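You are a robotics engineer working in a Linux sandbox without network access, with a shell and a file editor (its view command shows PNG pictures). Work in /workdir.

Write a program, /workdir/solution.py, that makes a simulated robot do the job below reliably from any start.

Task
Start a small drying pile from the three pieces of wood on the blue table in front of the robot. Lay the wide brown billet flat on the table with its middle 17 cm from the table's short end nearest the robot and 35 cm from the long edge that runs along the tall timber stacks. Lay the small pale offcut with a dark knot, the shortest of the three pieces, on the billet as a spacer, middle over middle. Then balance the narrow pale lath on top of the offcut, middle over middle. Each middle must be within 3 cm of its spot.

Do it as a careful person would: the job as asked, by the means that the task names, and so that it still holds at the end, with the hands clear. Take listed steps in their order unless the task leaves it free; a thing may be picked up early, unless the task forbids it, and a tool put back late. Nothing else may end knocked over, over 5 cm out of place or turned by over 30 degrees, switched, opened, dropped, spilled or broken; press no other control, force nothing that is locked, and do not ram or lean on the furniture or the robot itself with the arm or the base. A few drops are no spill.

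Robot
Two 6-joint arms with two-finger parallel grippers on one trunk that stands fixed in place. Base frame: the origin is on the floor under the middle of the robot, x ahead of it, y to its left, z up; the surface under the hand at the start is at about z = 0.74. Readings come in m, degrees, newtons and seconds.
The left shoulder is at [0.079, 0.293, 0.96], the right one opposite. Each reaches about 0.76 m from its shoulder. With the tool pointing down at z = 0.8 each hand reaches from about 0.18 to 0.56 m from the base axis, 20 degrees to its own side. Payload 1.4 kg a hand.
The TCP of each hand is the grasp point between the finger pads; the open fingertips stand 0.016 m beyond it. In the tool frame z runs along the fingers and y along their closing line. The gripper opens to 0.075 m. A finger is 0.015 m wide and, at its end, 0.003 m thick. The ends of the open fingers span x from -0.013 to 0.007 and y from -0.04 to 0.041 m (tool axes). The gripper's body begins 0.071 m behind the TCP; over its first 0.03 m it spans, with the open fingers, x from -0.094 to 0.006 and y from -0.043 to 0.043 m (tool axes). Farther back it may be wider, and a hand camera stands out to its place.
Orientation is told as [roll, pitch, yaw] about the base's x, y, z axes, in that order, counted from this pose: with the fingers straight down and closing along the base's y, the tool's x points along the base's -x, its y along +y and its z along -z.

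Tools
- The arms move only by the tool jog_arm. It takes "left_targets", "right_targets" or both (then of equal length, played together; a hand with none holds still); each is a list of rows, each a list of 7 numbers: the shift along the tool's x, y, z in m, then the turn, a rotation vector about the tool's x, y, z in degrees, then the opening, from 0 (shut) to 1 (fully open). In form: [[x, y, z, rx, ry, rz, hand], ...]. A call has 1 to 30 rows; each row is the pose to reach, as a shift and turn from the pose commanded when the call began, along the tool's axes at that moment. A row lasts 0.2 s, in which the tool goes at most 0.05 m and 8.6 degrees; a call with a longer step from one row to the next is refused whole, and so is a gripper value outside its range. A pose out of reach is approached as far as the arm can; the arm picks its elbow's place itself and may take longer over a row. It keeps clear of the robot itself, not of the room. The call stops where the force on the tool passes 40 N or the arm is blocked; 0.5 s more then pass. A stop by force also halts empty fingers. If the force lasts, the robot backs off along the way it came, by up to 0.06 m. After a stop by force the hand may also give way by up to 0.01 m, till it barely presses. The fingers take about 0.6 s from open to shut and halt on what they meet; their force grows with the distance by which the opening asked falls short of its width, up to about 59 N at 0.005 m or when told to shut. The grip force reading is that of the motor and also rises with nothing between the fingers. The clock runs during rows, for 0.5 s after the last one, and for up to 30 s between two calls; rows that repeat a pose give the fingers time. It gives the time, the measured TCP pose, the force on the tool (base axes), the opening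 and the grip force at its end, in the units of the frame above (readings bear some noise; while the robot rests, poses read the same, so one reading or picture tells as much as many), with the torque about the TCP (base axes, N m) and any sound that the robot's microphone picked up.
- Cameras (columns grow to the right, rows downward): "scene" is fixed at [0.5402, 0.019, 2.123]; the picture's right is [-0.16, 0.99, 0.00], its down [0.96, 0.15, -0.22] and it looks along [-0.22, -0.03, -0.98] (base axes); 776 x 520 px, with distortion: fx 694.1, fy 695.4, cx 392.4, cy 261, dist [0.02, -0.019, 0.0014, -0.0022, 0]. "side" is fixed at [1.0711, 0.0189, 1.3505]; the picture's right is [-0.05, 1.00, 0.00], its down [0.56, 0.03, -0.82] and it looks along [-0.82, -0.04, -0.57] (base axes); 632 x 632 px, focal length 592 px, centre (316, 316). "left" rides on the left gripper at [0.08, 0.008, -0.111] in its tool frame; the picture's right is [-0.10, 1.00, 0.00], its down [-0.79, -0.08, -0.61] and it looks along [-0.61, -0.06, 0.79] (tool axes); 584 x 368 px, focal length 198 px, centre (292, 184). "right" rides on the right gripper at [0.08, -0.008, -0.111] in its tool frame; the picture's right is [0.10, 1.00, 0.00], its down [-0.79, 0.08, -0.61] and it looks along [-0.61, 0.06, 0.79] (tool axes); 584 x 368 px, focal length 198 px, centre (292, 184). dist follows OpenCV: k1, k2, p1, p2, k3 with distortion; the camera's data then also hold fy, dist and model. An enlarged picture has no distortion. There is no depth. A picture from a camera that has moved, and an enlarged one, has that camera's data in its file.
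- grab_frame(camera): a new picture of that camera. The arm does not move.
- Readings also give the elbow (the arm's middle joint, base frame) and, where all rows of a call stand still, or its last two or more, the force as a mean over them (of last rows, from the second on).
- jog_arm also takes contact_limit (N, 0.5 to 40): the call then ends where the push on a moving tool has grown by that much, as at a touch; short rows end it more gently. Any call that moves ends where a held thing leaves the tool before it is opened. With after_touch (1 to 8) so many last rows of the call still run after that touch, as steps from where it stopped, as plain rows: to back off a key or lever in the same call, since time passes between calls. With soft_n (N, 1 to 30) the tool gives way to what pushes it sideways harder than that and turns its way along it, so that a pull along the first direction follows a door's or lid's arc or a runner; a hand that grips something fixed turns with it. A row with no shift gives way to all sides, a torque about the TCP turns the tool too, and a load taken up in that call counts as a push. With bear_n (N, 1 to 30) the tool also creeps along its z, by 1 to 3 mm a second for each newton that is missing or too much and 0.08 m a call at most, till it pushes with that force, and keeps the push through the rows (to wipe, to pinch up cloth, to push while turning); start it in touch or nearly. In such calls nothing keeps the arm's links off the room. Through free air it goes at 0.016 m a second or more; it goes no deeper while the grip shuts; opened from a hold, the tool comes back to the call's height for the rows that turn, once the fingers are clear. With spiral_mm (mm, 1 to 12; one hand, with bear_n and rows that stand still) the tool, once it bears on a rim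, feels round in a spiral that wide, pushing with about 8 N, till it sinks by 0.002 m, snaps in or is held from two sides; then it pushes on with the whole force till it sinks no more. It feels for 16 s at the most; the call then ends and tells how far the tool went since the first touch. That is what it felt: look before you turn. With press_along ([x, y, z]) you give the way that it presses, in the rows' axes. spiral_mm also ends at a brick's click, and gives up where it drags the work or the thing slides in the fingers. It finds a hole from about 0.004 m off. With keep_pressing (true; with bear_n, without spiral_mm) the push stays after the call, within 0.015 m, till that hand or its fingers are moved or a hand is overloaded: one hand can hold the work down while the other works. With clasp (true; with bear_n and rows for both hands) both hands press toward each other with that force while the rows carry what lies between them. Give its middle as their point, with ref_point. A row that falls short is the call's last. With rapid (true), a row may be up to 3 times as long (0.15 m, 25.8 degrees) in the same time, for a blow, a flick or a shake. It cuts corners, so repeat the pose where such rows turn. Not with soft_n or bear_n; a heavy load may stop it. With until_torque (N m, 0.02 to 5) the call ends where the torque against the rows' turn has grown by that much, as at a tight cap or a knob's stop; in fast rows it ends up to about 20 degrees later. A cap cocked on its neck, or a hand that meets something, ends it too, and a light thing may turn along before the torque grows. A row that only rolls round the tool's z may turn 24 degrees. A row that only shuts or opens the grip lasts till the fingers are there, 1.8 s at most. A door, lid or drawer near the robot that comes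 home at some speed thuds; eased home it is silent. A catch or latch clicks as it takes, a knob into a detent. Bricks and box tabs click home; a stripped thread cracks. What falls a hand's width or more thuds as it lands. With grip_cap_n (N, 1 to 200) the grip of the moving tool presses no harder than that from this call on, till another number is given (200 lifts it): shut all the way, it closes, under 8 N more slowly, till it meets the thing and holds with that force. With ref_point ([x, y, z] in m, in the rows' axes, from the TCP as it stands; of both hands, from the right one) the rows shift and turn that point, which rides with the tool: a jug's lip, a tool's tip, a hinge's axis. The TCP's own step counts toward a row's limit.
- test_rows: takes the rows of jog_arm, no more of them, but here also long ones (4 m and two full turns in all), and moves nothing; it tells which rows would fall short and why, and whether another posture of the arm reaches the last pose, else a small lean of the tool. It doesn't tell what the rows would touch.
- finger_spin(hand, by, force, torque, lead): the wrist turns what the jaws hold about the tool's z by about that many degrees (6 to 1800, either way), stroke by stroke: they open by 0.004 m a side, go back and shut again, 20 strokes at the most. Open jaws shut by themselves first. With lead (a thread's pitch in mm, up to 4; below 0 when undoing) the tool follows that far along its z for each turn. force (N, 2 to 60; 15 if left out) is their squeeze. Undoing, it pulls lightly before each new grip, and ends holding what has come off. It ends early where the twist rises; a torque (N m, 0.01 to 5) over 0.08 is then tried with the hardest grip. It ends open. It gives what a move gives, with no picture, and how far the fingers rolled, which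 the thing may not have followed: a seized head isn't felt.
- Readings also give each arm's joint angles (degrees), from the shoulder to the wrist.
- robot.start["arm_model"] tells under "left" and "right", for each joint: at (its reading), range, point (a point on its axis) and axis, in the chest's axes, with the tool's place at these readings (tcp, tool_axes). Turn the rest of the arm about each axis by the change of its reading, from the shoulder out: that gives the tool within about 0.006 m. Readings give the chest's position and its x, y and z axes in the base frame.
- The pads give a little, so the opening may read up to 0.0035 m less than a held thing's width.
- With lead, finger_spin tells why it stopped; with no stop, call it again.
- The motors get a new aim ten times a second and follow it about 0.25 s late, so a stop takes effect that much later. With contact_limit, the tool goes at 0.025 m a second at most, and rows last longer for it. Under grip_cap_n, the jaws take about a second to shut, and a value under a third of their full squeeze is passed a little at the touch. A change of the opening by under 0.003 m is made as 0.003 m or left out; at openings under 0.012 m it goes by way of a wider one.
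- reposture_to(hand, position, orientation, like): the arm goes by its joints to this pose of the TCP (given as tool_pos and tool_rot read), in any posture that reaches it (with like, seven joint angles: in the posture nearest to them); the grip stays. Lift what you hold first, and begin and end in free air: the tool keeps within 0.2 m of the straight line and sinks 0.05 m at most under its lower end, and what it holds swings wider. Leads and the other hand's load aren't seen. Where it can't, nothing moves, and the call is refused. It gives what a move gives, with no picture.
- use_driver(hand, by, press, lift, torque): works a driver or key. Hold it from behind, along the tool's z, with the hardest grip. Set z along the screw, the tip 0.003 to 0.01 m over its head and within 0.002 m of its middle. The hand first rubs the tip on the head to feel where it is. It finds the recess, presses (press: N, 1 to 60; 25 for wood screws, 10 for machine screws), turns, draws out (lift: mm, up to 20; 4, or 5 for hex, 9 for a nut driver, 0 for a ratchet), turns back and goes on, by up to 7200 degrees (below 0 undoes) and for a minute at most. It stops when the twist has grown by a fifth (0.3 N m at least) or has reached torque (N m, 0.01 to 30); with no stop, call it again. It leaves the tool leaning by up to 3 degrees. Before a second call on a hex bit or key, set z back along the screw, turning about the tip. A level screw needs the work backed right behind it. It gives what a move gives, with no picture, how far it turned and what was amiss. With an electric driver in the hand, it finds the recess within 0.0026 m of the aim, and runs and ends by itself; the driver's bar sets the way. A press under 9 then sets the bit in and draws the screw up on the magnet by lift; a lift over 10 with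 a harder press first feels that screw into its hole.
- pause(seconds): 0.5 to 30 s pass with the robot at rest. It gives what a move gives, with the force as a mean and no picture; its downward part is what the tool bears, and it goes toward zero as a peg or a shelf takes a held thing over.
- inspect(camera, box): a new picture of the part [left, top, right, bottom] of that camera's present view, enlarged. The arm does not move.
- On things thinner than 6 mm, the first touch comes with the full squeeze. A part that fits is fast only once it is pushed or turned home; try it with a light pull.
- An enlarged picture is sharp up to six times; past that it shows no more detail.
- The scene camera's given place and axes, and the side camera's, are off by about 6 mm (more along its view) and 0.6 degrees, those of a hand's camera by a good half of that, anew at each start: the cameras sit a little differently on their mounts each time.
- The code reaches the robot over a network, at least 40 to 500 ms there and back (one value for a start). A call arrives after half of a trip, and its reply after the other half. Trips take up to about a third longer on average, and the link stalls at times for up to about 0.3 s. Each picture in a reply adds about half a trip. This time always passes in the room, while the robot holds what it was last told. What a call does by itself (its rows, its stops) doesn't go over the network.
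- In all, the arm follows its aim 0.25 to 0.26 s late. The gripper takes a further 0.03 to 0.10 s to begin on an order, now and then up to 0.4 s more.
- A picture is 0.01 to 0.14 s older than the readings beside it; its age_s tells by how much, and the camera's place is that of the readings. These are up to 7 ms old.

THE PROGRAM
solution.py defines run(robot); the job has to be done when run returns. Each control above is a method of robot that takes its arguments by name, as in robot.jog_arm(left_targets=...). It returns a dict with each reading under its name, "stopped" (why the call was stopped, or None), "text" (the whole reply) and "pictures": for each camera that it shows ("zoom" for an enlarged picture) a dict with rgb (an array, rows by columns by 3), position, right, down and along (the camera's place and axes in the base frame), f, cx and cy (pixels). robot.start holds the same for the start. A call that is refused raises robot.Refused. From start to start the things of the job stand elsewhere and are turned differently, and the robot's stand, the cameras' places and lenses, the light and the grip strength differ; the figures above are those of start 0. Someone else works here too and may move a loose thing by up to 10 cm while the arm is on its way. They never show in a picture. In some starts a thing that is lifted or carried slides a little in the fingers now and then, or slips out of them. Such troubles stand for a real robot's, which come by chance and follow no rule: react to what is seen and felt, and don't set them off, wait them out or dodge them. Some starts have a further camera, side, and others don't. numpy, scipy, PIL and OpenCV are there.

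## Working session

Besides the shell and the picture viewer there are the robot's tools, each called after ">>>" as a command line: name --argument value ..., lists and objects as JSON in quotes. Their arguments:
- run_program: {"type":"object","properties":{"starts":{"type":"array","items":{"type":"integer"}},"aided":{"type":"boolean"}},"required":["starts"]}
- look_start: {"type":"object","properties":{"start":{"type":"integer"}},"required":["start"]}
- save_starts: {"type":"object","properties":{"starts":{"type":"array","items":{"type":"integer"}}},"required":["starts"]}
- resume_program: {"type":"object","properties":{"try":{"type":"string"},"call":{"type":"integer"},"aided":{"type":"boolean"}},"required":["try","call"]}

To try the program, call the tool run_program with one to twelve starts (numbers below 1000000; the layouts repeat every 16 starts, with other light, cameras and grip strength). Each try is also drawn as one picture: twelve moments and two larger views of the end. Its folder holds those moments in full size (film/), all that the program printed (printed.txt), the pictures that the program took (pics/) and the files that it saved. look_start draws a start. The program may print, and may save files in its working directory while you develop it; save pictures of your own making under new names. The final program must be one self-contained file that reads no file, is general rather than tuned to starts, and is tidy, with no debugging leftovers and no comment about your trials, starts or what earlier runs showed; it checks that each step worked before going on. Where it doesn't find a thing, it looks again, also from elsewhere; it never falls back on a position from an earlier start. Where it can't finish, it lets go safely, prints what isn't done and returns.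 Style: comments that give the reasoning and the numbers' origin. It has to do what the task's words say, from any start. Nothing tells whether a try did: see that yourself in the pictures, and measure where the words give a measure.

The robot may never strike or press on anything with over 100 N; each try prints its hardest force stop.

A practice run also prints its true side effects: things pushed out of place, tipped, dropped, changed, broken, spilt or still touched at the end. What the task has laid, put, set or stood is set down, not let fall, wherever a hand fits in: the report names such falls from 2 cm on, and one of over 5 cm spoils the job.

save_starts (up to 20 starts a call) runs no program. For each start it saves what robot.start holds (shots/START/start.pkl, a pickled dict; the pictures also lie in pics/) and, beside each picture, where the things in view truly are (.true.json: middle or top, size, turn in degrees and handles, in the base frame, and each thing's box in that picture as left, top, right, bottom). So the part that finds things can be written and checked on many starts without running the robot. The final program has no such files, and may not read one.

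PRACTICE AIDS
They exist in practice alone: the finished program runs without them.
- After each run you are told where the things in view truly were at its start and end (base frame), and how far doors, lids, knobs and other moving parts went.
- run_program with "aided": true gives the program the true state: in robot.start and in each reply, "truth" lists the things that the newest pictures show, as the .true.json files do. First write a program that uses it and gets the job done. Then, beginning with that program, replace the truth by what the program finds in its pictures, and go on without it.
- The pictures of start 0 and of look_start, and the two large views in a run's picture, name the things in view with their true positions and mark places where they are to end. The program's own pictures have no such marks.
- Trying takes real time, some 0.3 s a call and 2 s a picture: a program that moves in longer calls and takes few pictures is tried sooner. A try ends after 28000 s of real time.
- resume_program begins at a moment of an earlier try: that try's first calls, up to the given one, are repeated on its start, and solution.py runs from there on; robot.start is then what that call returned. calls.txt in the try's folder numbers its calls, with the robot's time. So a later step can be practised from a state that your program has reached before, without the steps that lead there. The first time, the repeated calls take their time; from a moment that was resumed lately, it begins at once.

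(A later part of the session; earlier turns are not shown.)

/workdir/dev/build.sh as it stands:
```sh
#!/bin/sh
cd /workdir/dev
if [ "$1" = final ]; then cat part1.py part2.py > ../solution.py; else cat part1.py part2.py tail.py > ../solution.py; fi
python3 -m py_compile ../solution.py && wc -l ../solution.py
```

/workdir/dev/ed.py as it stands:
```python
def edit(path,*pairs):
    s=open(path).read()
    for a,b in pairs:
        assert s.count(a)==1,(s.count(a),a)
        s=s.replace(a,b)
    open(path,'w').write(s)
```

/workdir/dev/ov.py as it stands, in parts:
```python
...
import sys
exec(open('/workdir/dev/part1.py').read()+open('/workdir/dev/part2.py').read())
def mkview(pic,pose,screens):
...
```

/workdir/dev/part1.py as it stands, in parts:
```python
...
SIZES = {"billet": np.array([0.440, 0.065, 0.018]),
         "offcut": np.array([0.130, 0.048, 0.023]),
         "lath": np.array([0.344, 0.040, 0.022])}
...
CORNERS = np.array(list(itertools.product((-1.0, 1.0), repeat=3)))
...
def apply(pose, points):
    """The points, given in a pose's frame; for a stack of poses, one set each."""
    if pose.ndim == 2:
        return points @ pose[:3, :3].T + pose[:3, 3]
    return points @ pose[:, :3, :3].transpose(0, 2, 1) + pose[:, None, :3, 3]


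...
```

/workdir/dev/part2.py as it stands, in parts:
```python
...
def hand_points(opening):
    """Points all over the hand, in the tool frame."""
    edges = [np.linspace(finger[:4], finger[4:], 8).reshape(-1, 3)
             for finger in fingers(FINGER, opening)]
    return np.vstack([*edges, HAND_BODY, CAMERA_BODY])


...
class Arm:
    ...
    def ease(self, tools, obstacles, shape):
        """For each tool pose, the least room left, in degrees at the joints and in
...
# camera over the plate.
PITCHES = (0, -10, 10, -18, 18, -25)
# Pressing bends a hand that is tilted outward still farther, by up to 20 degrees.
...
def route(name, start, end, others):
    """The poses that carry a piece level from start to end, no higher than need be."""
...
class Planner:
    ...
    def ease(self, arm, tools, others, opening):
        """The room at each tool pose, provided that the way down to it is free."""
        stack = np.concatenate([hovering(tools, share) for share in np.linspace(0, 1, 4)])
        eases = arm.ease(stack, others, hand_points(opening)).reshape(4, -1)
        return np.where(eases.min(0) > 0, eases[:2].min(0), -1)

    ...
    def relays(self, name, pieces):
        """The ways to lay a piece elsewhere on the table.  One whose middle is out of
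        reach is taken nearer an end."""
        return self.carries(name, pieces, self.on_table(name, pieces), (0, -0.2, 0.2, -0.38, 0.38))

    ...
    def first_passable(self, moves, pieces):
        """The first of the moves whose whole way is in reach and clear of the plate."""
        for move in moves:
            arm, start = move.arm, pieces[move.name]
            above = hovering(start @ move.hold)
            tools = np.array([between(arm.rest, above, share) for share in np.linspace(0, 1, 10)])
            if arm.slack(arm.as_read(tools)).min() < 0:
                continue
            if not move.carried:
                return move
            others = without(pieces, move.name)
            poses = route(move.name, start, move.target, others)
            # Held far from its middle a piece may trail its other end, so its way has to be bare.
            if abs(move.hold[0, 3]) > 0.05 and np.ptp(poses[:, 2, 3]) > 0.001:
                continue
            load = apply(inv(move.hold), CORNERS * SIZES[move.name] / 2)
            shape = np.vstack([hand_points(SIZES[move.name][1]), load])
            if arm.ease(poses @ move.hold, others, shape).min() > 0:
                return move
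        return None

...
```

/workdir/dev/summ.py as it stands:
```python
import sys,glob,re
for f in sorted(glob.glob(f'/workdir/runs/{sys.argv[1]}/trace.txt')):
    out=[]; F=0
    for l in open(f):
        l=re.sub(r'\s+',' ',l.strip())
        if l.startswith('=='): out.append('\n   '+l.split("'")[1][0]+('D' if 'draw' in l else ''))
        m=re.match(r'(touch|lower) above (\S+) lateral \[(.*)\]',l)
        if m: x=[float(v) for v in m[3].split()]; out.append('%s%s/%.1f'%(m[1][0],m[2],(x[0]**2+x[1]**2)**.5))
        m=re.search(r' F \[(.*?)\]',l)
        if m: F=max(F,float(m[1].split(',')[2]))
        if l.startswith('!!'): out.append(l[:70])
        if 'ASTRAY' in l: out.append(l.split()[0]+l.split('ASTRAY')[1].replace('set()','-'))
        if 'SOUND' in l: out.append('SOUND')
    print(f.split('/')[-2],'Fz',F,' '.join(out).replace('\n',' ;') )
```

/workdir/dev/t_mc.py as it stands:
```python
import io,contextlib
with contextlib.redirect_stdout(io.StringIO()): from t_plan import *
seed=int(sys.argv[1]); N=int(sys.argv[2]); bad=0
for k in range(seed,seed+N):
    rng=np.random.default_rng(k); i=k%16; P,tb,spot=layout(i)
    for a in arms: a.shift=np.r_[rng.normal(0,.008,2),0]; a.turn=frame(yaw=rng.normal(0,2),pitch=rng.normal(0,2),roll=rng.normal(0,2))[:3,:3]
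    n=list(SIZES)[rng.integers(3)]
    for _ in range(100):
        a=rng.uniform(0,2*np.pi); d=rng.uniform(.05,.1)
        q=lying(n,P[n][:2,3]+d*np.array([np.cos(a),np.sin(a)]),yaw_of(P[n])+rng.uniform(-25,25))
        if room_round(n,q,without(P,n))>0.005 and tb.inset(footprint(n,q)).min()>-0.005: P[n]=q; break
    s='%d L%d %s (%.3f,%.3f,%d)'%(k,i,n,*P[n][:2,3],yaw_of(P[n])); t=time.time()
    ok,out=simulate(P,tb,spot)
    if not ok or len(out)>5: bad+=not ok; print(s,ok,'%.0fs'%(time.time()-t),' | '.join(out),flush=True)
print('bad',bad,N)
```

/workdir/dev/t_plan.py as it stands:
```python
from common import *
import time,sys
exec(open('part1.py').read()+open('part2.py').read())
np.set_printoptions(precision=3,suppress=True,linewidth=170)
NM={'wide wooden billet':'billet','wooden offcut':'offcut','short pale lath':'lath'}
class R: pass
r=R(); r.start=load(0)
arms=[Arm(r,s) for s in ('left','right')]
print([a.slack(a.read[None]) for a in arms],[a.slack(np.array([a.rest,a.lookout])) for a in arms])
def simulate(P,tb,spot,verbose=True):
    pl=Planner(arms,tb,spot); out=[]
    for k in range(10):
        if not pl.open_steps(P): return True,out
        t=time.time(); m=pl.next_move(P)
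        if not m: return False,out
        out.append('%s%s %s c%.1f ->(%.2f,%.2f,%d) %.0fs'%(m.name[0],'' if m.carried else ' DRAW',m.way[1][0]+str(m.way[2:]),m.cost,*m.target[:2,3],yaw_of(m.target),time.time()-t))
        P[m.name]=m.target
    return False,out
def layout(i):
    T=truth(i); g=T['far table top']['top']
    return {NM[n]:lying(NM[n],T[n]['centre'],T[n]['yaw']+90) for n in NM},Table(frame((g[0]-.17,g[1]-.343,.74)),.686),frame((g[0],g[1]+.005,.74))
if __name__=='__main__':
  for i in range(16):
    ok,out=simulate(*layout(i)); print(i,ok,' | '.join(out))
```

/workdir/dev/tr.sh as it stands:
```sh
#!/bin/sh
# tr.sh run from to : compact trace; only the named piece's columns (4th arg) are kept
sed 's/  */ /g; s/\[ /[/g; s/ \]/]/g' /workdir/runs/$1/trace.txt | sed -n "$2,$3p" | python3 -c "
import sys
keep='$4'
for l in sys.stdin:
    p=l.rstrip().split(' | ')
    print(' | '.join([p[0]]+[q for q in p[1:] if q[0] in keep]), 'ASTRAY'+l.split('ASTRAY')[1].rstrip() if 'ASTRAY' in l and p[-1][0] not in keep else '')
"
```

>>> run_program --starts '[56,57,8,41,24,35]' --aided true

```text
start 56: the program ran to its end; ended at 230 s after 187 calls; force stops 0; side effects: none; picture: runs/013_start56/film.png
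truly, at the start (base frame, m): wide wooden billet middle [0.405, -0.008, 0.749], turned 180.0 degrees; far table top top [0.37, -0.08, 0.74], turned 90.0 degrees; wooden offcut middle [0.52, 0.179, 0.751], turned 90.0 degrees; short pale lath middle [0.69, -0.29, 0.751], turned 90.0 degrees
truly, at the end (base frame, m): wide wooden billet middle [0.375, -0.078, 0.749], turned 180.0 degrees; far table top top [0.37, -0.08, 0.74], turned 90.0 degrees; wooden offcut middle [0.374, -0.082, 0.77], turned 90.0 degrees; short pale lath middle [0.373, -0.08, 0.792], turned 180.0 degrees
carry billet right 0 0 0; carry offcut left 0 0 -10; carry lath right -0.38 0 -18; carry lath right 0 0 0; The pile stands.
clock 229.4

start 57: the program ran to its end; ended at 218 s after 163 calls; force stops 0; side effects: none; picture: runs/013_start57/film.png
truly, at the start (base frame, m): wide wooden billet middle [0.186, -0.086, 0.749], turned 180.0 degrees; far table top top [0.32, -0.08, 0.74], turned 90.0 degrees; wooden offcut middle [0.332, 0.193, 0.751], turned 90.0 degrees; short pale lath middle [0.346, -0.366, 0.751], turned 90.0 degrees
truly, at the end (base frame, m): wide wooden billet middle [0.327, -0.074, 0.749], turned -160.0 degrees; far table top top [0.32, -0.08, 0.74], turned 90.0 degrees; wooden offcut middle [0.327, -0.071, 0.77], turned 110.0 degrees; short pale lath middle [0.325, -0.064, 0.792], turned -160.0 degrees
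draw billet right draw 10; carry billet left 0 180 -10; carry offcut left 0 0 0; carry lath right 0 0 0; The pile stands.
clock 218.0

start 8: the program ran to its end; ended at 246 s after 186 calls; force stops 0; side effects: none; picture: runs/013_start8/film.png
truly, at the start (base frame, m): wide wooden billet middle [0.405, -0.008, 0.749], turned 180.0 degrees; far table top top [0.37, -0.08, 0.74], turned 90.0 degrees; wooden offcut middle [0.52, 0.179, 0.751], turned 90.0 degrees; short pale lath middle [0.69, -0.29, 0.751], turned 90.0 degrees
truly, at the end (base frame, m): wide wooden billet middle [0.373, -0.075, 0.749], turned 180.0 degrees; far table top top [0.37, -0.08, 0.74], turned 90.0 degrees; wooden offcut middle [0.374, -0.079, 0.77], turned 90.0 degrees; short pale lath middle [0.373, -0.077, 0.792], turned 179.0 degrees
carry billet right 0 0 0; carry offcut left 0 0 -10; carry lath right -0.2 0 -25; carry lath right 0 0 0; The pile stands.
clock 245.2

start 41: the program ran to its end; ended at 213 s after 158 calls; force stops 0; side effects: none; picture: runs/013_start41/film.png
truly, at the start (base frame, m): wide wooden billet middle [0.186, -0.086, 0.749], turned 180.0 degrees; far table top top [0.32, -0.08, 0.74], turned 90.0 degrees; wooden offcut middle [0.332, 0.193, 0.751], turned 90.0 degrees; short pale lath middle [0.346, -0.366, 0.751], turned 90.0 degrees
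truly, at the end (base frame, m): wide wooden billet middle [0.323, -0.078, 0.749], turned -160.0 degrees; far table top top [0.32, -0.08, 0.74], turned 90.0 degrees; wooden offcut middle [0.326, -0.077, 0.77], turned 108.0 degrees; short pale lath middle [0.329, -0.076, 0.792], turned -161.0 degrees
draw billet right draw 10; carry billet right 0 0 0; carry offcut left 0 0 0; carry lath right 0 0 0; The pile stands.
clock 212.6

start 24: the program ran to its end; ended at 289 s after 190 calls; force stops 0; side effects: none; picture: runs/013_start24/film.png
truly, at the start (base frame, m): wide wooden billet middle [0.405, -0.008, 0.749], turned 180.0 degrees; far table top top [0.37, -0.08, 0.74], turned 90.0 degrees; wooden offcut middle [0.52, 0.179, 0.751], turned 90.0 degrees; short pale lath middle [0.69, -0.29, 0.751], turned 90.0 degrees
truly, at the end (base frame, m): wide wooden billet middle [0.379, -0.077, 0.749], turned 179.0 degrees; far table top top [0.37, -0.08, 0.74], turned 90.0 degrees; wooden offcut middle [0.381, -0.079, 0.77], turned 89.0 degrees; short pale lath middle [0.382, -0.078, 0.792], turned 178.0 degrees
carry billet right 0 0 0; carry offcut left 0 0 -18; carry lath right -0.2 0 -25; carry lath right 0 0 0; The pile stands.
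clock 288.6

start 35: the program ran to its end; ended at 237 s after 205 calls; force stops 0; side effects: none; picture: runs/013_start35/film.png
truly, at the start (base frame, m): wide wooden billet middle [0.235, -0.136, 0.749], turned 180.0 degrees; far table top top [0.37, -0.13, 0.74], turned 90.0 degrees; wooden offcut middle [0.261, 0.174, 0.751], turned 90.0 degrees; short pale lath middle [0.467, -0.302, 0.751], turned 90.0 degrees
truly, at the end (base frame, m): wide wooden billet middle [0.372, -0.127, 0.749], turned 180.0 degrees; far table top top [0.37, -0.13, 0.74], turned 90.0 degrees; wooden offcut middle [0.372, -0.129, 0.77], turned 150.0 degrees; short pale lath middle [0.372, -0.13, 0.792], turned 179.0 degrees
carry lath right 0 0 0; draw billet right draw 10; carry billet right 0 0 0; carry offcut left 0 0 10; carry lath right 0 0 0; The pile stands.
clock 236.5
```

```bash
cd /workdir/dev && python3 summ.py '013*'; n=$(grep -n "== carry ('lath'" ../runs/013_start56/trace.txt | head -1 | cut -d: -f1); ./tr.sh 013_start56 $n $((n+48)) l | cut -c1-220 | grep -v "^ jog [0-9.]* . 2 "; ./tr.sh 013_start57 6 30 b | cut -c1-200 | tail -12
```

```text
013_start24 Fz 6.1  ;   b l0.9/1.7 l1.2/2.2 t-8.3/2.1  ;   o l0.3/0.2 l-5.2/2.8 t1.2/0.8  ;   l l-1.6/0.3 l-2.9/1.4 t-2.9/0.8  ;   l l-2.5/1.0 l-0.7/0.8 t-0.6/0.6
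013_start35 Fz 12.5  ;   l l-0.0/0.6 l0.6/2.2 t-2.0/0.3  ;   bD t-2.6/0.2  ;   b l-2.2/1.2 l-1.4/0.8 t-1.5/1.9  ;   o l-2.2/1.3 l-1.8/1.1 t1.4/1.9  ;   l l-0.3/1.6 l-0.2/2.0 t4.2/0.0
013_start41 Fz 10.3  ;   bD t-1.6/1.0 look#5 [{'billet'}]  ;   b l-0.4/1.5 l-0.8/0.5 t0.8/1.0  ;   o l0.6/1.6 l0.8/1.2 t2.3/0.2  ;   l l-0.7/0.3 l-0.4/0.7 t-1.0/2.6
013_start56 Fz 5.7  ;   b l-2.7/1.6 l-0.9/0.5 t-1.3/0.4  ;   o l-0.6/3.0 l-0.3/1.6 t0.9/1.1  ;   l l1.2/0.3 l-3.2/2.7 t-0.3/1.5  ;   l l-3.2/1.5 l0.9/0.8 t-2.0/1.4
013_start57 Fz 12.7  ;   bD t-0.9/0.9 look#5 [{'billet'}]  ;   b l0.3/2.3 l-0.1/0.4 t-5.5/0.9  ;   o l0.8/2.6 l0.6/0.5 t1.0/0.4  ;   l l1.0/0.9 l-0.1/0.4 t-1.4/1.4
013_start8 Fz 5.6  ;   b l0.5/3.5 l-1.5/1.3 t-0.2/0.5  ;   o l-2.8/1.1 l0.7/0.9 t-0.0/1.6  ;   l l-0.8/1.8 l-0.5/0.5 t-0.5/0.9  ;   l l1.4/2.8 l1.4/1.4 t1.5/0.6
== carry ('lath', 'right', -0.38, 0, -18) cost 4.1 [543. -215. 751.] 90 
 jog 124.5 r 11 [-387.7 29.8 82.4] [4.8 -16.7 29.7 1.] -> [565.7 -284.1 872.] [2.3, -19.6, 3.2] F [3.9, -0.2, 0.5] w 0.0751 0.0 
look#17 r dhand [-0.3 4.1 -3.1] [0.4 1.3 0.3] drift [8.8 3. -6.2] [-1.1 2.1 -2.8] | l [702.6 -289.8 751.] [0. -0. 0.4] err [12.6 0.2 0.] tilt 0 
 jog 127.0 r 5 [25.1 -11.9 60.6] [1.3 -0.6 0.2 1.] -> [563.1 -292.2 809.8] [1.1, -20.0, 2.7] F [1.1, 0.3, 1.7] w 0.0751 0.1 
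look#18 r dhand [0.1 0.8 1.1] [0. 0.1 0.1] drift [8.9 3.7 -5.1] [-1. 2.1 -2.7] | l [702.7 -289.6 751.] [-0. -0. 0.3] err [12.7 0.4 -0.] tilt 0 
 lower above 1.2 lateral [0. -0.3] 
look#19 r dhand [0.7 -2.2 1.7] [0. 0. -0.2] drift [9.6 1.5 -3.4] [-1. 2.2 -3.] | l [702.4 -289.1 751.] [-0. -0. 0.1] err [12.4 0.9 -0.] tilt 0 
 jog 142.4 r 5 [-8.5 0.4 -23.5] [0. -0. 0. 0.] -> [555.6 -293.9 771.9] [1.1, -18.2, 2.8] F [-0.5, 0.6, -3.1] w 0.0398 55.2 
 jog 143.8 r 4 [-11.7 0.1 -15.8] [0.1 -1.7 -0. 0.] -> [552.6 -293.5 786.] [1.2, -17.4, 2.8] F [7.8, -0.8, -3.9] w 0.0398 54.9 
 jog 145.1 r 3 [-10.1 -0.7 -1.7] [0.2 -2.5 -0. 0.] -> [561.7 -293. 791.6] [0.9, -19.7, 2.8] F [9.5, 0.1, -3.5] w 0.0398 54.5 
look#20 r dhand [-0.7 -0.1 -0.2] [-0. 0. 0.] drift [8.9 1.5 -3.6] [-1. 2.2 -3.] | l [701.7 -291.7 779.2] [-0.1 -0.7 0.4] err [12.7 1.3 4.2] tilt 1 
 jog 152.9 r 30 [34. -56.8 -11.4] [-24.3 0.5 -77.4 0.] -> [537.2 -357.2 802.7] [-5.2, -17.3, 85.0] F [-6.0, 0.6, -0.4] w 0.0398 55.0 
 jog 154.3 r 4 [-6. -3.7 2.1] [-2.5 0. -8.3 0.] -> [543.5 -351.8 803.7] [-5.6, -16.7, 93.8] F [-6.5, 0.7, -1.8] w 0.0398 53.9 
look#21 r dhand [-0.4 -1. 2.] [0.7 1. 0.2] drift [8.5 0.4 -1.6] [-0.3 3.2 -2.7] | l [554.3 -221.9 789.] [-2.1 0.6 89.9] err [11.3 3.1 -2.] tilt 4 
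 jog 156.7 r 3 [-5.9 10.2 5.] [-2.1 -0.6 0.4 0.] -> [534. -346.3 798.9] [-3.4, -17.2, 93.9] F [-6.6, 0.6, -1.5] w 0.0398 54.5 
 lower above -3.2 lateral [-2.5 0.9] 
look#22 r dhand [0.3 -0.2 0.] [0.2 0.2 0.1] drift [8.9 0.2 -1.6] [-0.2 3.3 -2.6] | l [541.3 -215.2 760.9] [0.8 -0.7 90.5] err [11.3 1.8 -2.1] tilt 2 
 touch above -0.3 lateral [1.4 -0.5] 
 jog 175.9 r 6 [-10.3 -2.1 -33.4] [-0. 0. -0. 1.] -> [529.1 -343.9 783.4] [-1.7, -17.5, 93.2] F [-5.0, -0.1, -1.2] w 0.0745 0.0 
 jog 179.0 r 12 [118. 282.1 -201.1] [10.7 14.9 59.3 1.] -> [255.5 -533.6 931.3] [-2.0, -4.7, 33.3] F [3.1, -2.9, 0.4] w 0.0745 0.1 
look#23 | l [545.1 -217. 751.] [0. 0. 89.5] err [11.1 1. 0.] tilt 0 
== carry ('lath', 'right', 0, 0, 0) cost 0.4 [384.3 -80.9 792.] 90 
 jog 182.8 r 12 [-401.3 113.9 99.] [-1.3 1.4 -58.9 1.] -> [533.7 -216.5 866.2] [-3.7, -0.6, 91.0] F [-7.3, -1.7, -0.8] w 0.0745 0.0 
 jog 32.9 r 3 [1. -0. -7.9] [0. 0. -0. 0.] -> [195.2 -84.3 774.2] [-0.3, 7.4, 1.2] F [-0.2, -1.5, 2.1] w 0.0 35.9 
 touch above -0.9 lateral [-0.9 -0.2] 
 jog 37.8 r 21 [-108.3 -0.4 -19.1] [0. 0. 0. 0.] ['bear_n', 'press_along'] -> [275.5 -85.7 771.9] [-1.0, 14.9, 0.8] F [-6.2, -1.6, 9.7] w 0.0 35.9 
 jog 40.7 r 11 [-29.2 -0.1 -5.2] [0. 0. 0. 0.] ['bear_n', 'press_along'] -> [299.2 -86. 771.7] [-1.2, 16.4, 0.7] F [-6.6, -1.8, 9.2] w 0.0 35.7 
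 jog 43.8 r 12 [35.2 0.1 6.2] [0. 0. 0. 0.] ['bear_n', 'press_along'] -> [295.8 -83.8 772.2] [0.0, 10.2, 0.7] F [4.6, 0.1, 12.7] w 0.0 36.1 
 jog 45.7 r 6 [6.2 0. -34.4] [-0. 0. -0. 0.] -> [296. -84.8 780.6] [-1.0, 8.3, 1.2] F [4.4, 2.2, -2.8] w 0.0 35.8 
 jog 49.4 r 15 [72.8 -442.5 -131.9] [2.2 -10.8 -29.7 1.] -> [251.1 -523.1 930.1] [-2.4, -2.3, 30.8] F [-2.0, 2.5, -1.3] w 0.0746 0.1 
look#5 | b [299.9 -87.3 749.] [0. 0. 90.2] err [28.9 1.7 -0.] tilt 0 ASTRAY [{'billet'}]
look#6 | b [276. -91.6 749.] [-0. 0. 103.5] err [5. -2.6 -0.] tilt 0 
== carry ('billet', 'left', 0, 180, -10) cost 1.1 [327. -75. 749.] 110 
 jog 55.9 l 17 [-323.6 -526.9 66.1] [1.8 -9.7 46.5 1.] -> [274.4 -86.2 867.3] [1.8, -9.9, -76.6] F [-1.8, 4.4, -0.3] w 0.075 0.1 
look#7 l dhand [3.7 3.8 -6.8] [1.7 -0. -0.5] drift [3.8 -1.8 -7.8] [0.3 1.7 -0.6] | b [275.5 -91.2 749.] [0. 0. 103.6] err [4.5 -2.2 -0.] tilt 0 
```

View /workdir/runs/013_start56/film.png

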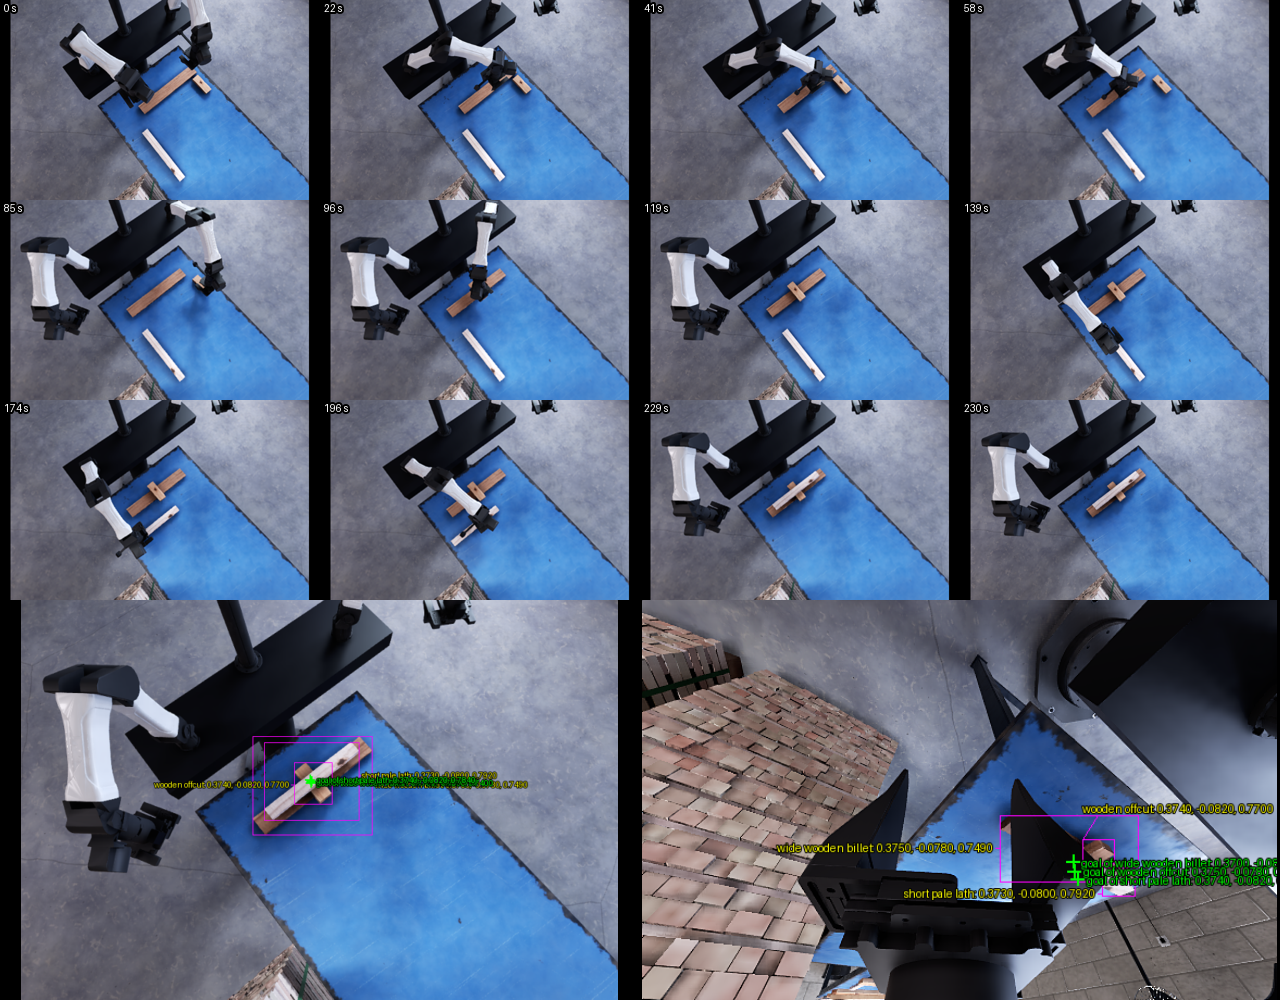

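```bash
cd /workdir/dev && python3 - <<'EOF'
from ed import edit
edit('part2.py',
('''            poses = route(move.name, start, move.target, others)
            # Held far from its middle a piece may trail its other end, so its way has to be bare.
            if abs(move.hold[0, 3]) > 0.05 and np.ptp(poses[:, 2, 3]) > 0.001:
                continue
            load = apply(inv(move.hold), CORNERS * SIZES[move.name] / 2)
            shape = np.vstack([hand_points(SIZES[move.name][1]), load])
            if arm.ease(poses @ move.hold, others, shape).min() > 0:
''','''            tools = route(move.name, start, move.target, others) @ move.hold
            load = apply(inv(move.hold), CORNERS * SIZES[move.name] / 2)
            if arm.ease(tools, others, np.vstack([hand_points(SIZES[move.name][1]), load])).min() > 0:
'''))
EOF
(OMP_NUM_THREADS=1 python3 t_mc.py 0 160 > /tmp/mc1.txt & OMP_NUM_THREADS=1 python3 t_mc.py 160 160 > /tmp/mc2.txt; wait); cat /tmp/mc1.txt /tmp/mc2.txt | grep -v True| cut -c1-330
```

```text
40 L8 lath (0.754,-0.238,157) False 1s b r(0, 180, 0) c0.5 ->(0.37,-0.07,-90) 0s | o l(0, 180, -10) c0.9 ->(0.37,-0.07,179) 0s
74 L10 lath (0.664,-0.199,160) False 1s b l(0, 0, 0) c1.7 ->(0.47,0.03,-130) 0s | o l(0, 180, -18) c1.1 ->(0.47,0.03,140) 0s
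bad 2 160
170 L10 lath (0.668,-0.245,177) False 1s b l(0, 0, 0) c1.3 ->(0.47,0.03,-120) 0s | o l(0, 180, -10) c0.8 ->(0.47,0.03,149) 0s
264 L8 lath (0.760,-0.249,175) False 1s b r(0, 180, 0) c0.6 ->(0.37,-0.07,-90) 0s | o l(0, 180, -10) c0.9 ->(0.37,-0.07,179) 0s
266 L10 lath (0.693,-0.230,-179) False 1s b l(0, 0, 0) c1.3 ->(0.47,0.03,-120) 0s | o l(0, 180, -10) c0.9 ->(0.47,0.03,149) 0s
296 L8 lath (0.744,-0.235,168) False 1s b r(0, 180, 0) c0.4 ->(0.37,-0.07,-90) 0s | o l(0, 180, -10) c0.7 ->(0.37,-0.07,179) 0s
314 L10 lath (0.668,-0.233,-164) False 1s b l(0, 0, 0) c1.4 ->(0.47,0.03,-120) 0s | o l(0, 180, -10) c1.0 ->(0.47,0.03,149) 0s
bad 5 160
```

```bash
cd /workdir/dev && python3 - <<'EOF'
from ed import edit
edit('part2.py',("PITCHES = (0, -10, 10, -18, 18, -25)","PITCHES = (0, -10, 10, -18, 18, -25, -32)"),("(0, -0.2, 0.2, -0.38, 0.38)","(0, -0.2, 0.2, -0.4, 0.4)"))
EOF
(OMP_NUM_THREADS=1 python3 t_mc.py 0 160 > /tmp/mc1.txt & OMP_NUM_THREADS=1 python3 t_mc.py 160 160 > /tmp/mc2.txt; wait); cat /tmp/mc1.txt /tmp/mc2.txt | grep -v True| cut -c1-330; python3 t_plan.py | grep -c -- "-32)"
```

```text
40 L8 lath (0.754,-0.238,157) False 1s b r(0, 180, 0) c0.5 ->(0.37,-0.07,-90) 0s | o l(0, 180, -10) c0.9 ->(0.37,-0.07,179) 0s
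74 L10 lath (0.664,-0.199,160) False 1s b l(0, 0, 0) c1.7 ->(0.47,0.03,-130) 0s | o l(0, 180, -18) c1.1 ->(0.47,0.03,140) 0s
bad 2 160
170 L10 lath (0.668,-0.245,177) False 2s b l(0, 0, 0) c1.3 ->(0.47,0.03,-120) 0s | o l(0, 180, -10) c0.8 ->(0.47,0.03,149) 0s
314 L10 lath (0.668,-0.233,-164) False 1s b l(0, 0, 0) c1.4 ->(0.47,0.03,-120) 0s | o l(0, 180, -10) c1.0 ->(0.47,0.03,149) 0s
bad 2 160
1
```

```bash
cd /workdir/dev && ./build.sh
```

```text
1290 ../solution.py
```

>>> run_program --starts '[1000,2001,3002,4003,5004,6005,7006,8007,9008,10009,11010,12011]' --aided true

```text
start 1000: the program ran to its end; ended at 224 s after 187 calls; force stops 0; side effects: none; picture: runs/014_start1000/film.png
truly, at the start (base frame, m): wide wooden billet middle [0.405, -0.008, 0.749], turned 180.0 degrees; far table top top [0.37, -0.08, 0.74], turned 90.0 degrees; wooden offcut middle [0.52, 0.179, 0.751], turned 90.0 degrees; short pale lath middle [0.69, -0.29, 0.751], turned 90.0 degrees
truly, at the end (base frame, m): wide wooden billet middle [0.372, -0.077, 0.749], turned -180.0 degrees; far table top top [0.37, -0.08, 0.74], turned 90.0 degrees; wooden offcut middle [0.375, -0.083, 0.77], turned 90.0 degrees; short pale lath middle [0.371, -0.081, 0.792], turned 180.0 degrees
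carry billet right 0 0 0; carry offcut left 0 0 -18; carry lath right -0.2 0 -25; carry lath right 0 0 0; The pile stands.
clock 223.7

start 2001: the program ran to its end; ended at 190 s after 142 calls; force stops 0; side effects: none; picture: runs/014_start2001/film.png
truly, at the start (base frame, m): wide wooden billet middle [0.311, 0.023, 0.749], turned 180.0 degrees; far table top top [0.32, -0.08, 0.74], turned 90.0 degrees; wooden offcut middle [0.464, 0.176, 0.751], turned 90.0 degrees; short pale lath middle [0.456, -0.27, 0.751], turned 90.0 degrees
truly, at the end (base frame, m): wide wooden billet middle [0.326, -0.075, 0.749], turned 145.0 degrees; far table top top [0.32, -0.08, 0.74], turned 90.0 degrees; wooden offcut middle [0.326, -0.076, 0.77], turned 55.0 degrees; short pale lath middle [0.327, -0.075, 0.792], turned 145.0 degrees
carry billet right 0 0 0; carry offcut left 0 0 -10; carry lath right 0 0 0; The pile stands.
clock 189.7

start 3002: the program ran to its end; ended at 211 s after 146 calls; force stops 0; side effects: none; picture: runs/014_start3002/film.png
truly, at the start (base frame, m): wide wooden billet middle [0.34, 0.1, 0.749], turned 180.0 degrees; far table top top [0.47, 0.02, 0.74], turned 90.0 degrees; wooden offcut middle [0.463, 0.282, 0.751], turned 90.0 degrees; short pale lath middle [0.609, -0.277, 0.751], turned 90.0 degrees
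truly, at the end (base frame, m): wide wooden billet middle [0.473, 0.028, 0.749], turned 145.0 degrees; far table top top [0.47, 0.02, 0.74], turned 90.0 degrees; wooden offcut middle [0.475, 0.027, 0.77], turned 54.0 degrees; short pale lath middle [0.477, 0.029, 0.792], turned 145.0 degrees
carry billet left 0 180 0; carry offcut left 0 0 -18; carry lath right 0 0 -25; The pile stands.
clock 210.6

start 4003: the program ran to its end; ended at 314 s after 199 calls; force stops 0; side effects: none; picture: runs/014_start4003/film.png
truly, at the start (base frame, m): wide wooden billet middle [0.235, -0.136, 0.749], turned 180.0 degrees; far table top top [0.37, -0.13, 0.74], turned 90.0 degrees; wooden offcut middle [0.261, 0.174, 0.751], turned 90.0 degrees; short pale lath middle [0.467, -0.302, 0.751], turned 90.0 degrees
truly, at the end (base frame, m): wide wooden billet middle [0.375, -0.125, 0.749], turned 180.0 degrees; far table top top [0.37, -0.13, 0.74], turned 90.0 degrees; wooden offcut middle [0.376, -0.126, 0.77], turned -75.0 degrees; short pale lath middle [0.378, -0.123, 0.792], turned -1.0 degrees
carry lath right 0 0 0; draw billet right draw 10; carry billet right 0 0 0; carry offcut left 0 0 18; carry lath right 0 180 0; The pile stands.
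clock 313.4

start 5004: the program ran to its end; ended at 174 s after 135 calls; force stops 0; side effects: none; picture: runs/014_start5004/film.png
truly, at the start (base frame, m): wide wooden billet middle [0.261, -0.041, 0.749], turned 180.0 degrees; far table top top [0.37, -0.08, 0.74], turned 90.0 degrees; wooden offcut middle [0.294, 0.219, 0.751], turned 90.0 degrees; short pale lath middle [0.444, -0.393, 0.751], turned 90.0 degrees
truly, at the end (base frame, m): wide wooden billet middle [0.372, -0.097, 0.749], turned 180.0 degrees; far table top top [0.37, -0.08, 0.74], turned 90.0 degrees; wooden offcut middle [0.371, -0.097, 0.77], turned -60.0 degrees; short pale lath middle [0.374, -0.092, 0.792], turned -180.0 degrees
carry billet right 0 0 0; carry offcut left 0 0 0; carry lath right 0 0 0; The pile stands.
clock 173.9

start 6005: the program ran to its end; ended at 179 s after 144 calls; force stops 0; side effects: none; picture: runs/014_start6005/film.png
truly, at the start (base frame, m): wide wooden billet middle [0.368, -0.003, 0.749], turned 180.0 degrees; far table top top [0.42, -0.08, 0.74], turned 90.0 degrees; wooden offcut middle [0.478, 0.229, 0.751], turned 90.0 degrees; short pale lath middle [0.527, -0.365, 0.751], turned 90.0 degrees
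truly, at the end (base frame, m): wide wooden billet middle [0.421, -0.081, 0.749], turned 180.0 degrees; far table top top [0.42, -0.08, 0.74], turned 90.0 degrees; wooden offcut middle [0.425, -0.082, 0.77], turned 89.0 degrees; short pale lath middle [0.425, -0.085, 0.792], turned 179.0 degrees
carry billet right 0 0 0; carry offcut left 0 0 -25; carry lath right 0 0 -10; The pile stands.
clock 179.1

start 7006: the program ran to its end; ended at 174 s after 136 calls; force stops 0; side effects: none; picture: runs/014_start7006/film.png
truly, at the start (base frame, m): wide wooden billet middle [0.241, -0.055, 0.749], turned 180.0 degrees; far table top top [0.37, -0.08, 0.74], turned 90.0 degrees; wooden offcut middle [0.341, 0.24, 0.751], turned 90.0 degrees; short pale lath middle [0.509, -0.394, 0.751], turned 90.0 degrees
truly, at the end (base frame, m): wide wooden billet middle [0.376, -0.077, 0.749], turned 180.0 degrees; far table top top [0.37, -0.08, 0.74], turned 90.0 degrees; wooden offcut middle [0.378, -0.082, 0.77], turned 89.0 degrees; short pale lath middle [0.375, -0.08, 0.792], turned 180.0 degrees
carry billet left 0 180 -18; carry offcut left 0 0 -18; carry lath right 0 0 0; The pile stands.
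clock 173.2

start 8007: the program ran to its end; ended at 172 s after 138 calls; force stops 0; side effects: none; picture: runs/014_start8007/film.png
truly, at the start (base frame, m): wide wooden billet middle [0.268, -0.035, 0.749], turned 180.0 degrees; far table top top [0.37, -0.08, 0.74], turned 90.0 degrees; wooden offcut middle [0.347, 0.237, 0.751], turned 90.0 degrees; short pale lath middle [0.515, -0.356, 0.751], turned 90.0 degrees
truly, at the end (base frame, m): wide wooden billet middle [0.375, -0.075, 0.749], turned 180.0 degrees; far table top top [0.37, -0.08, 0.74], turned 90.0 degrees; wooden offcut middle [0.378, -0.084, 0.77], turned 90.0 degrees; short pale lath middle [0.38, -0.081, 0.792], turned -180.0 degrees
carry billet right 0 0 0; carry offcut left 0 0 -18; carry lath right 0 0 -10; The pile stands.
clock 171.4

start 9008: the program ran to its end; ended at 212 s after 166 calls; force stops 0; side effects: none; picture: runs/014_start9008/film.png
truly, at the start (base frame, m): wide wooden billet middle [0.228, 0.066, 0.749], turned -180.0 degrees; far table top top [0.37, -0.03, 0.74], turned 90.0 degrees; wooden offcut middle [0.412, 0.29, 0.751], turned 90.0 degrees; short pale lath middle [0.44, -0.293, 0.751], turned 90.0 degrees
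truly, at the end (base frame, m): wide wooden billet middle [0.37, -0.022, 0.749], turned -180.0 degrees; far table top top [0.37, -0.03, 0.74], turned 90.0 degrees; wooden offcut middle [0.368, -0.03, 0.77], turned 90.0 degrees; short pale lath middle [0.369, -0.026, 0.792], turned -180.0 degrees
draw billet left draw 0; carry billet right 0 0 0; carry offcut left 0 0 0; carry lath right 0 0 0; The pile stands.
clock 211.5

start 10009: the program ran to its end; ended at 228 s after 161 calls; force stops 0; side effects: none; picture: runs/014_start10009/film.png
truly, at the start (base frame, m): wide wooden billet middle [0.186, -0.086, 0.749], turned 180.0 degrees; far table top top [0.32, -0.08, 0.74], turned 90.0 degrees; wooden offcut middle [0.332, 0.193, 0.751], turned 90.0 degrees; short pale lath middle [0.346, -0.366, 0.751], turned 90.0 degrees
truly, at the end (base frame, m): wide wooden billet middle [0.327, -0.075, 0.749], turned -160.0 degrees; far table top top [0.32, -0.08, 0.74], turned 90.0 degrees; wooden offcut middle [0.333, -0.07, 0.77], turned 109.0 degrees; short pale lath middle [0.334, -0.064, 0.792], turned -161.0 degrees
draw billet right draw 18; carry billet right 0 0 0; carry offcut left 0 0 0; carry lath right 0 0 0; The pile stands.
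clock 227.1

start 11010: the program ran to its end; ended at 168 s after 143 calls; force stops 0; side effects: none; picture: runs/014_start11010/film.png
truly, at the start (base frame, m): wide wooden billet middle [0.271, -0.037, 0.749], turned 180.0 degrees; far table top top [0.37, -0.03, 0.74], turned 90.0 degrees; wooden offcut middle [0.341, 0.233, 0.751], turned 90.0 degrees; short pale lath middle [0.429, -0.297, 0.751], turned 90.0 degrees
truly, at the end (base frame, m): wide wooden billet middle [0.37, -0.026, 0.749], turned 160.0 degrees; far table top top [0.37, -0.03, 0.74], turned 90.0 degrees; wooden offcut middle [0.37, -0.027, 0.77], turned 70.0 degrees; short pale lath middle [0.37, -0.025, 0.792], turned 160.0 degrees
carry billet right 0 0 0; carry offcut left 0 0 0; carry lath right 0 0 0; The pile stands.
clock 168.2

start 12011: the program ran to its end; ended at 230 s after 161 calls; force stops 0; side effects: none; picture: runs/014_start12011/film.png
truly, at the start (base frame, m): wide wooden billet middle [0.241, 0.027, 0.749], turned 180.0 degrees; far table top top [0.37, -0.08, 0.74], turned 90.0 degrees; wooden offcut middle [0.456, 0.238, 0.751], turned 90.0 degrees; short pale lath middle [0.505, -0.358, 0.751], turned 90.0 degrees
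truly, at the end (base frame, m): wide wooden billet middle [0.371, -0.076, 0.749], turned 180.0 degrees; far table top top [0.37, -0.08, 0.74], turned 90.0 degrees; wooden offcut middle [0.373, -0.076, 0.77], turned 90.0 degrees; short pale lath middle [0.374, -0.072, 0.792], turned 179.0 degrees
draw billet left draw 10; carry billet right 0 0 0; carry offcut left 0 0 -10; carry lath right 0 0 0; The pile stands.
clock 229.6
```

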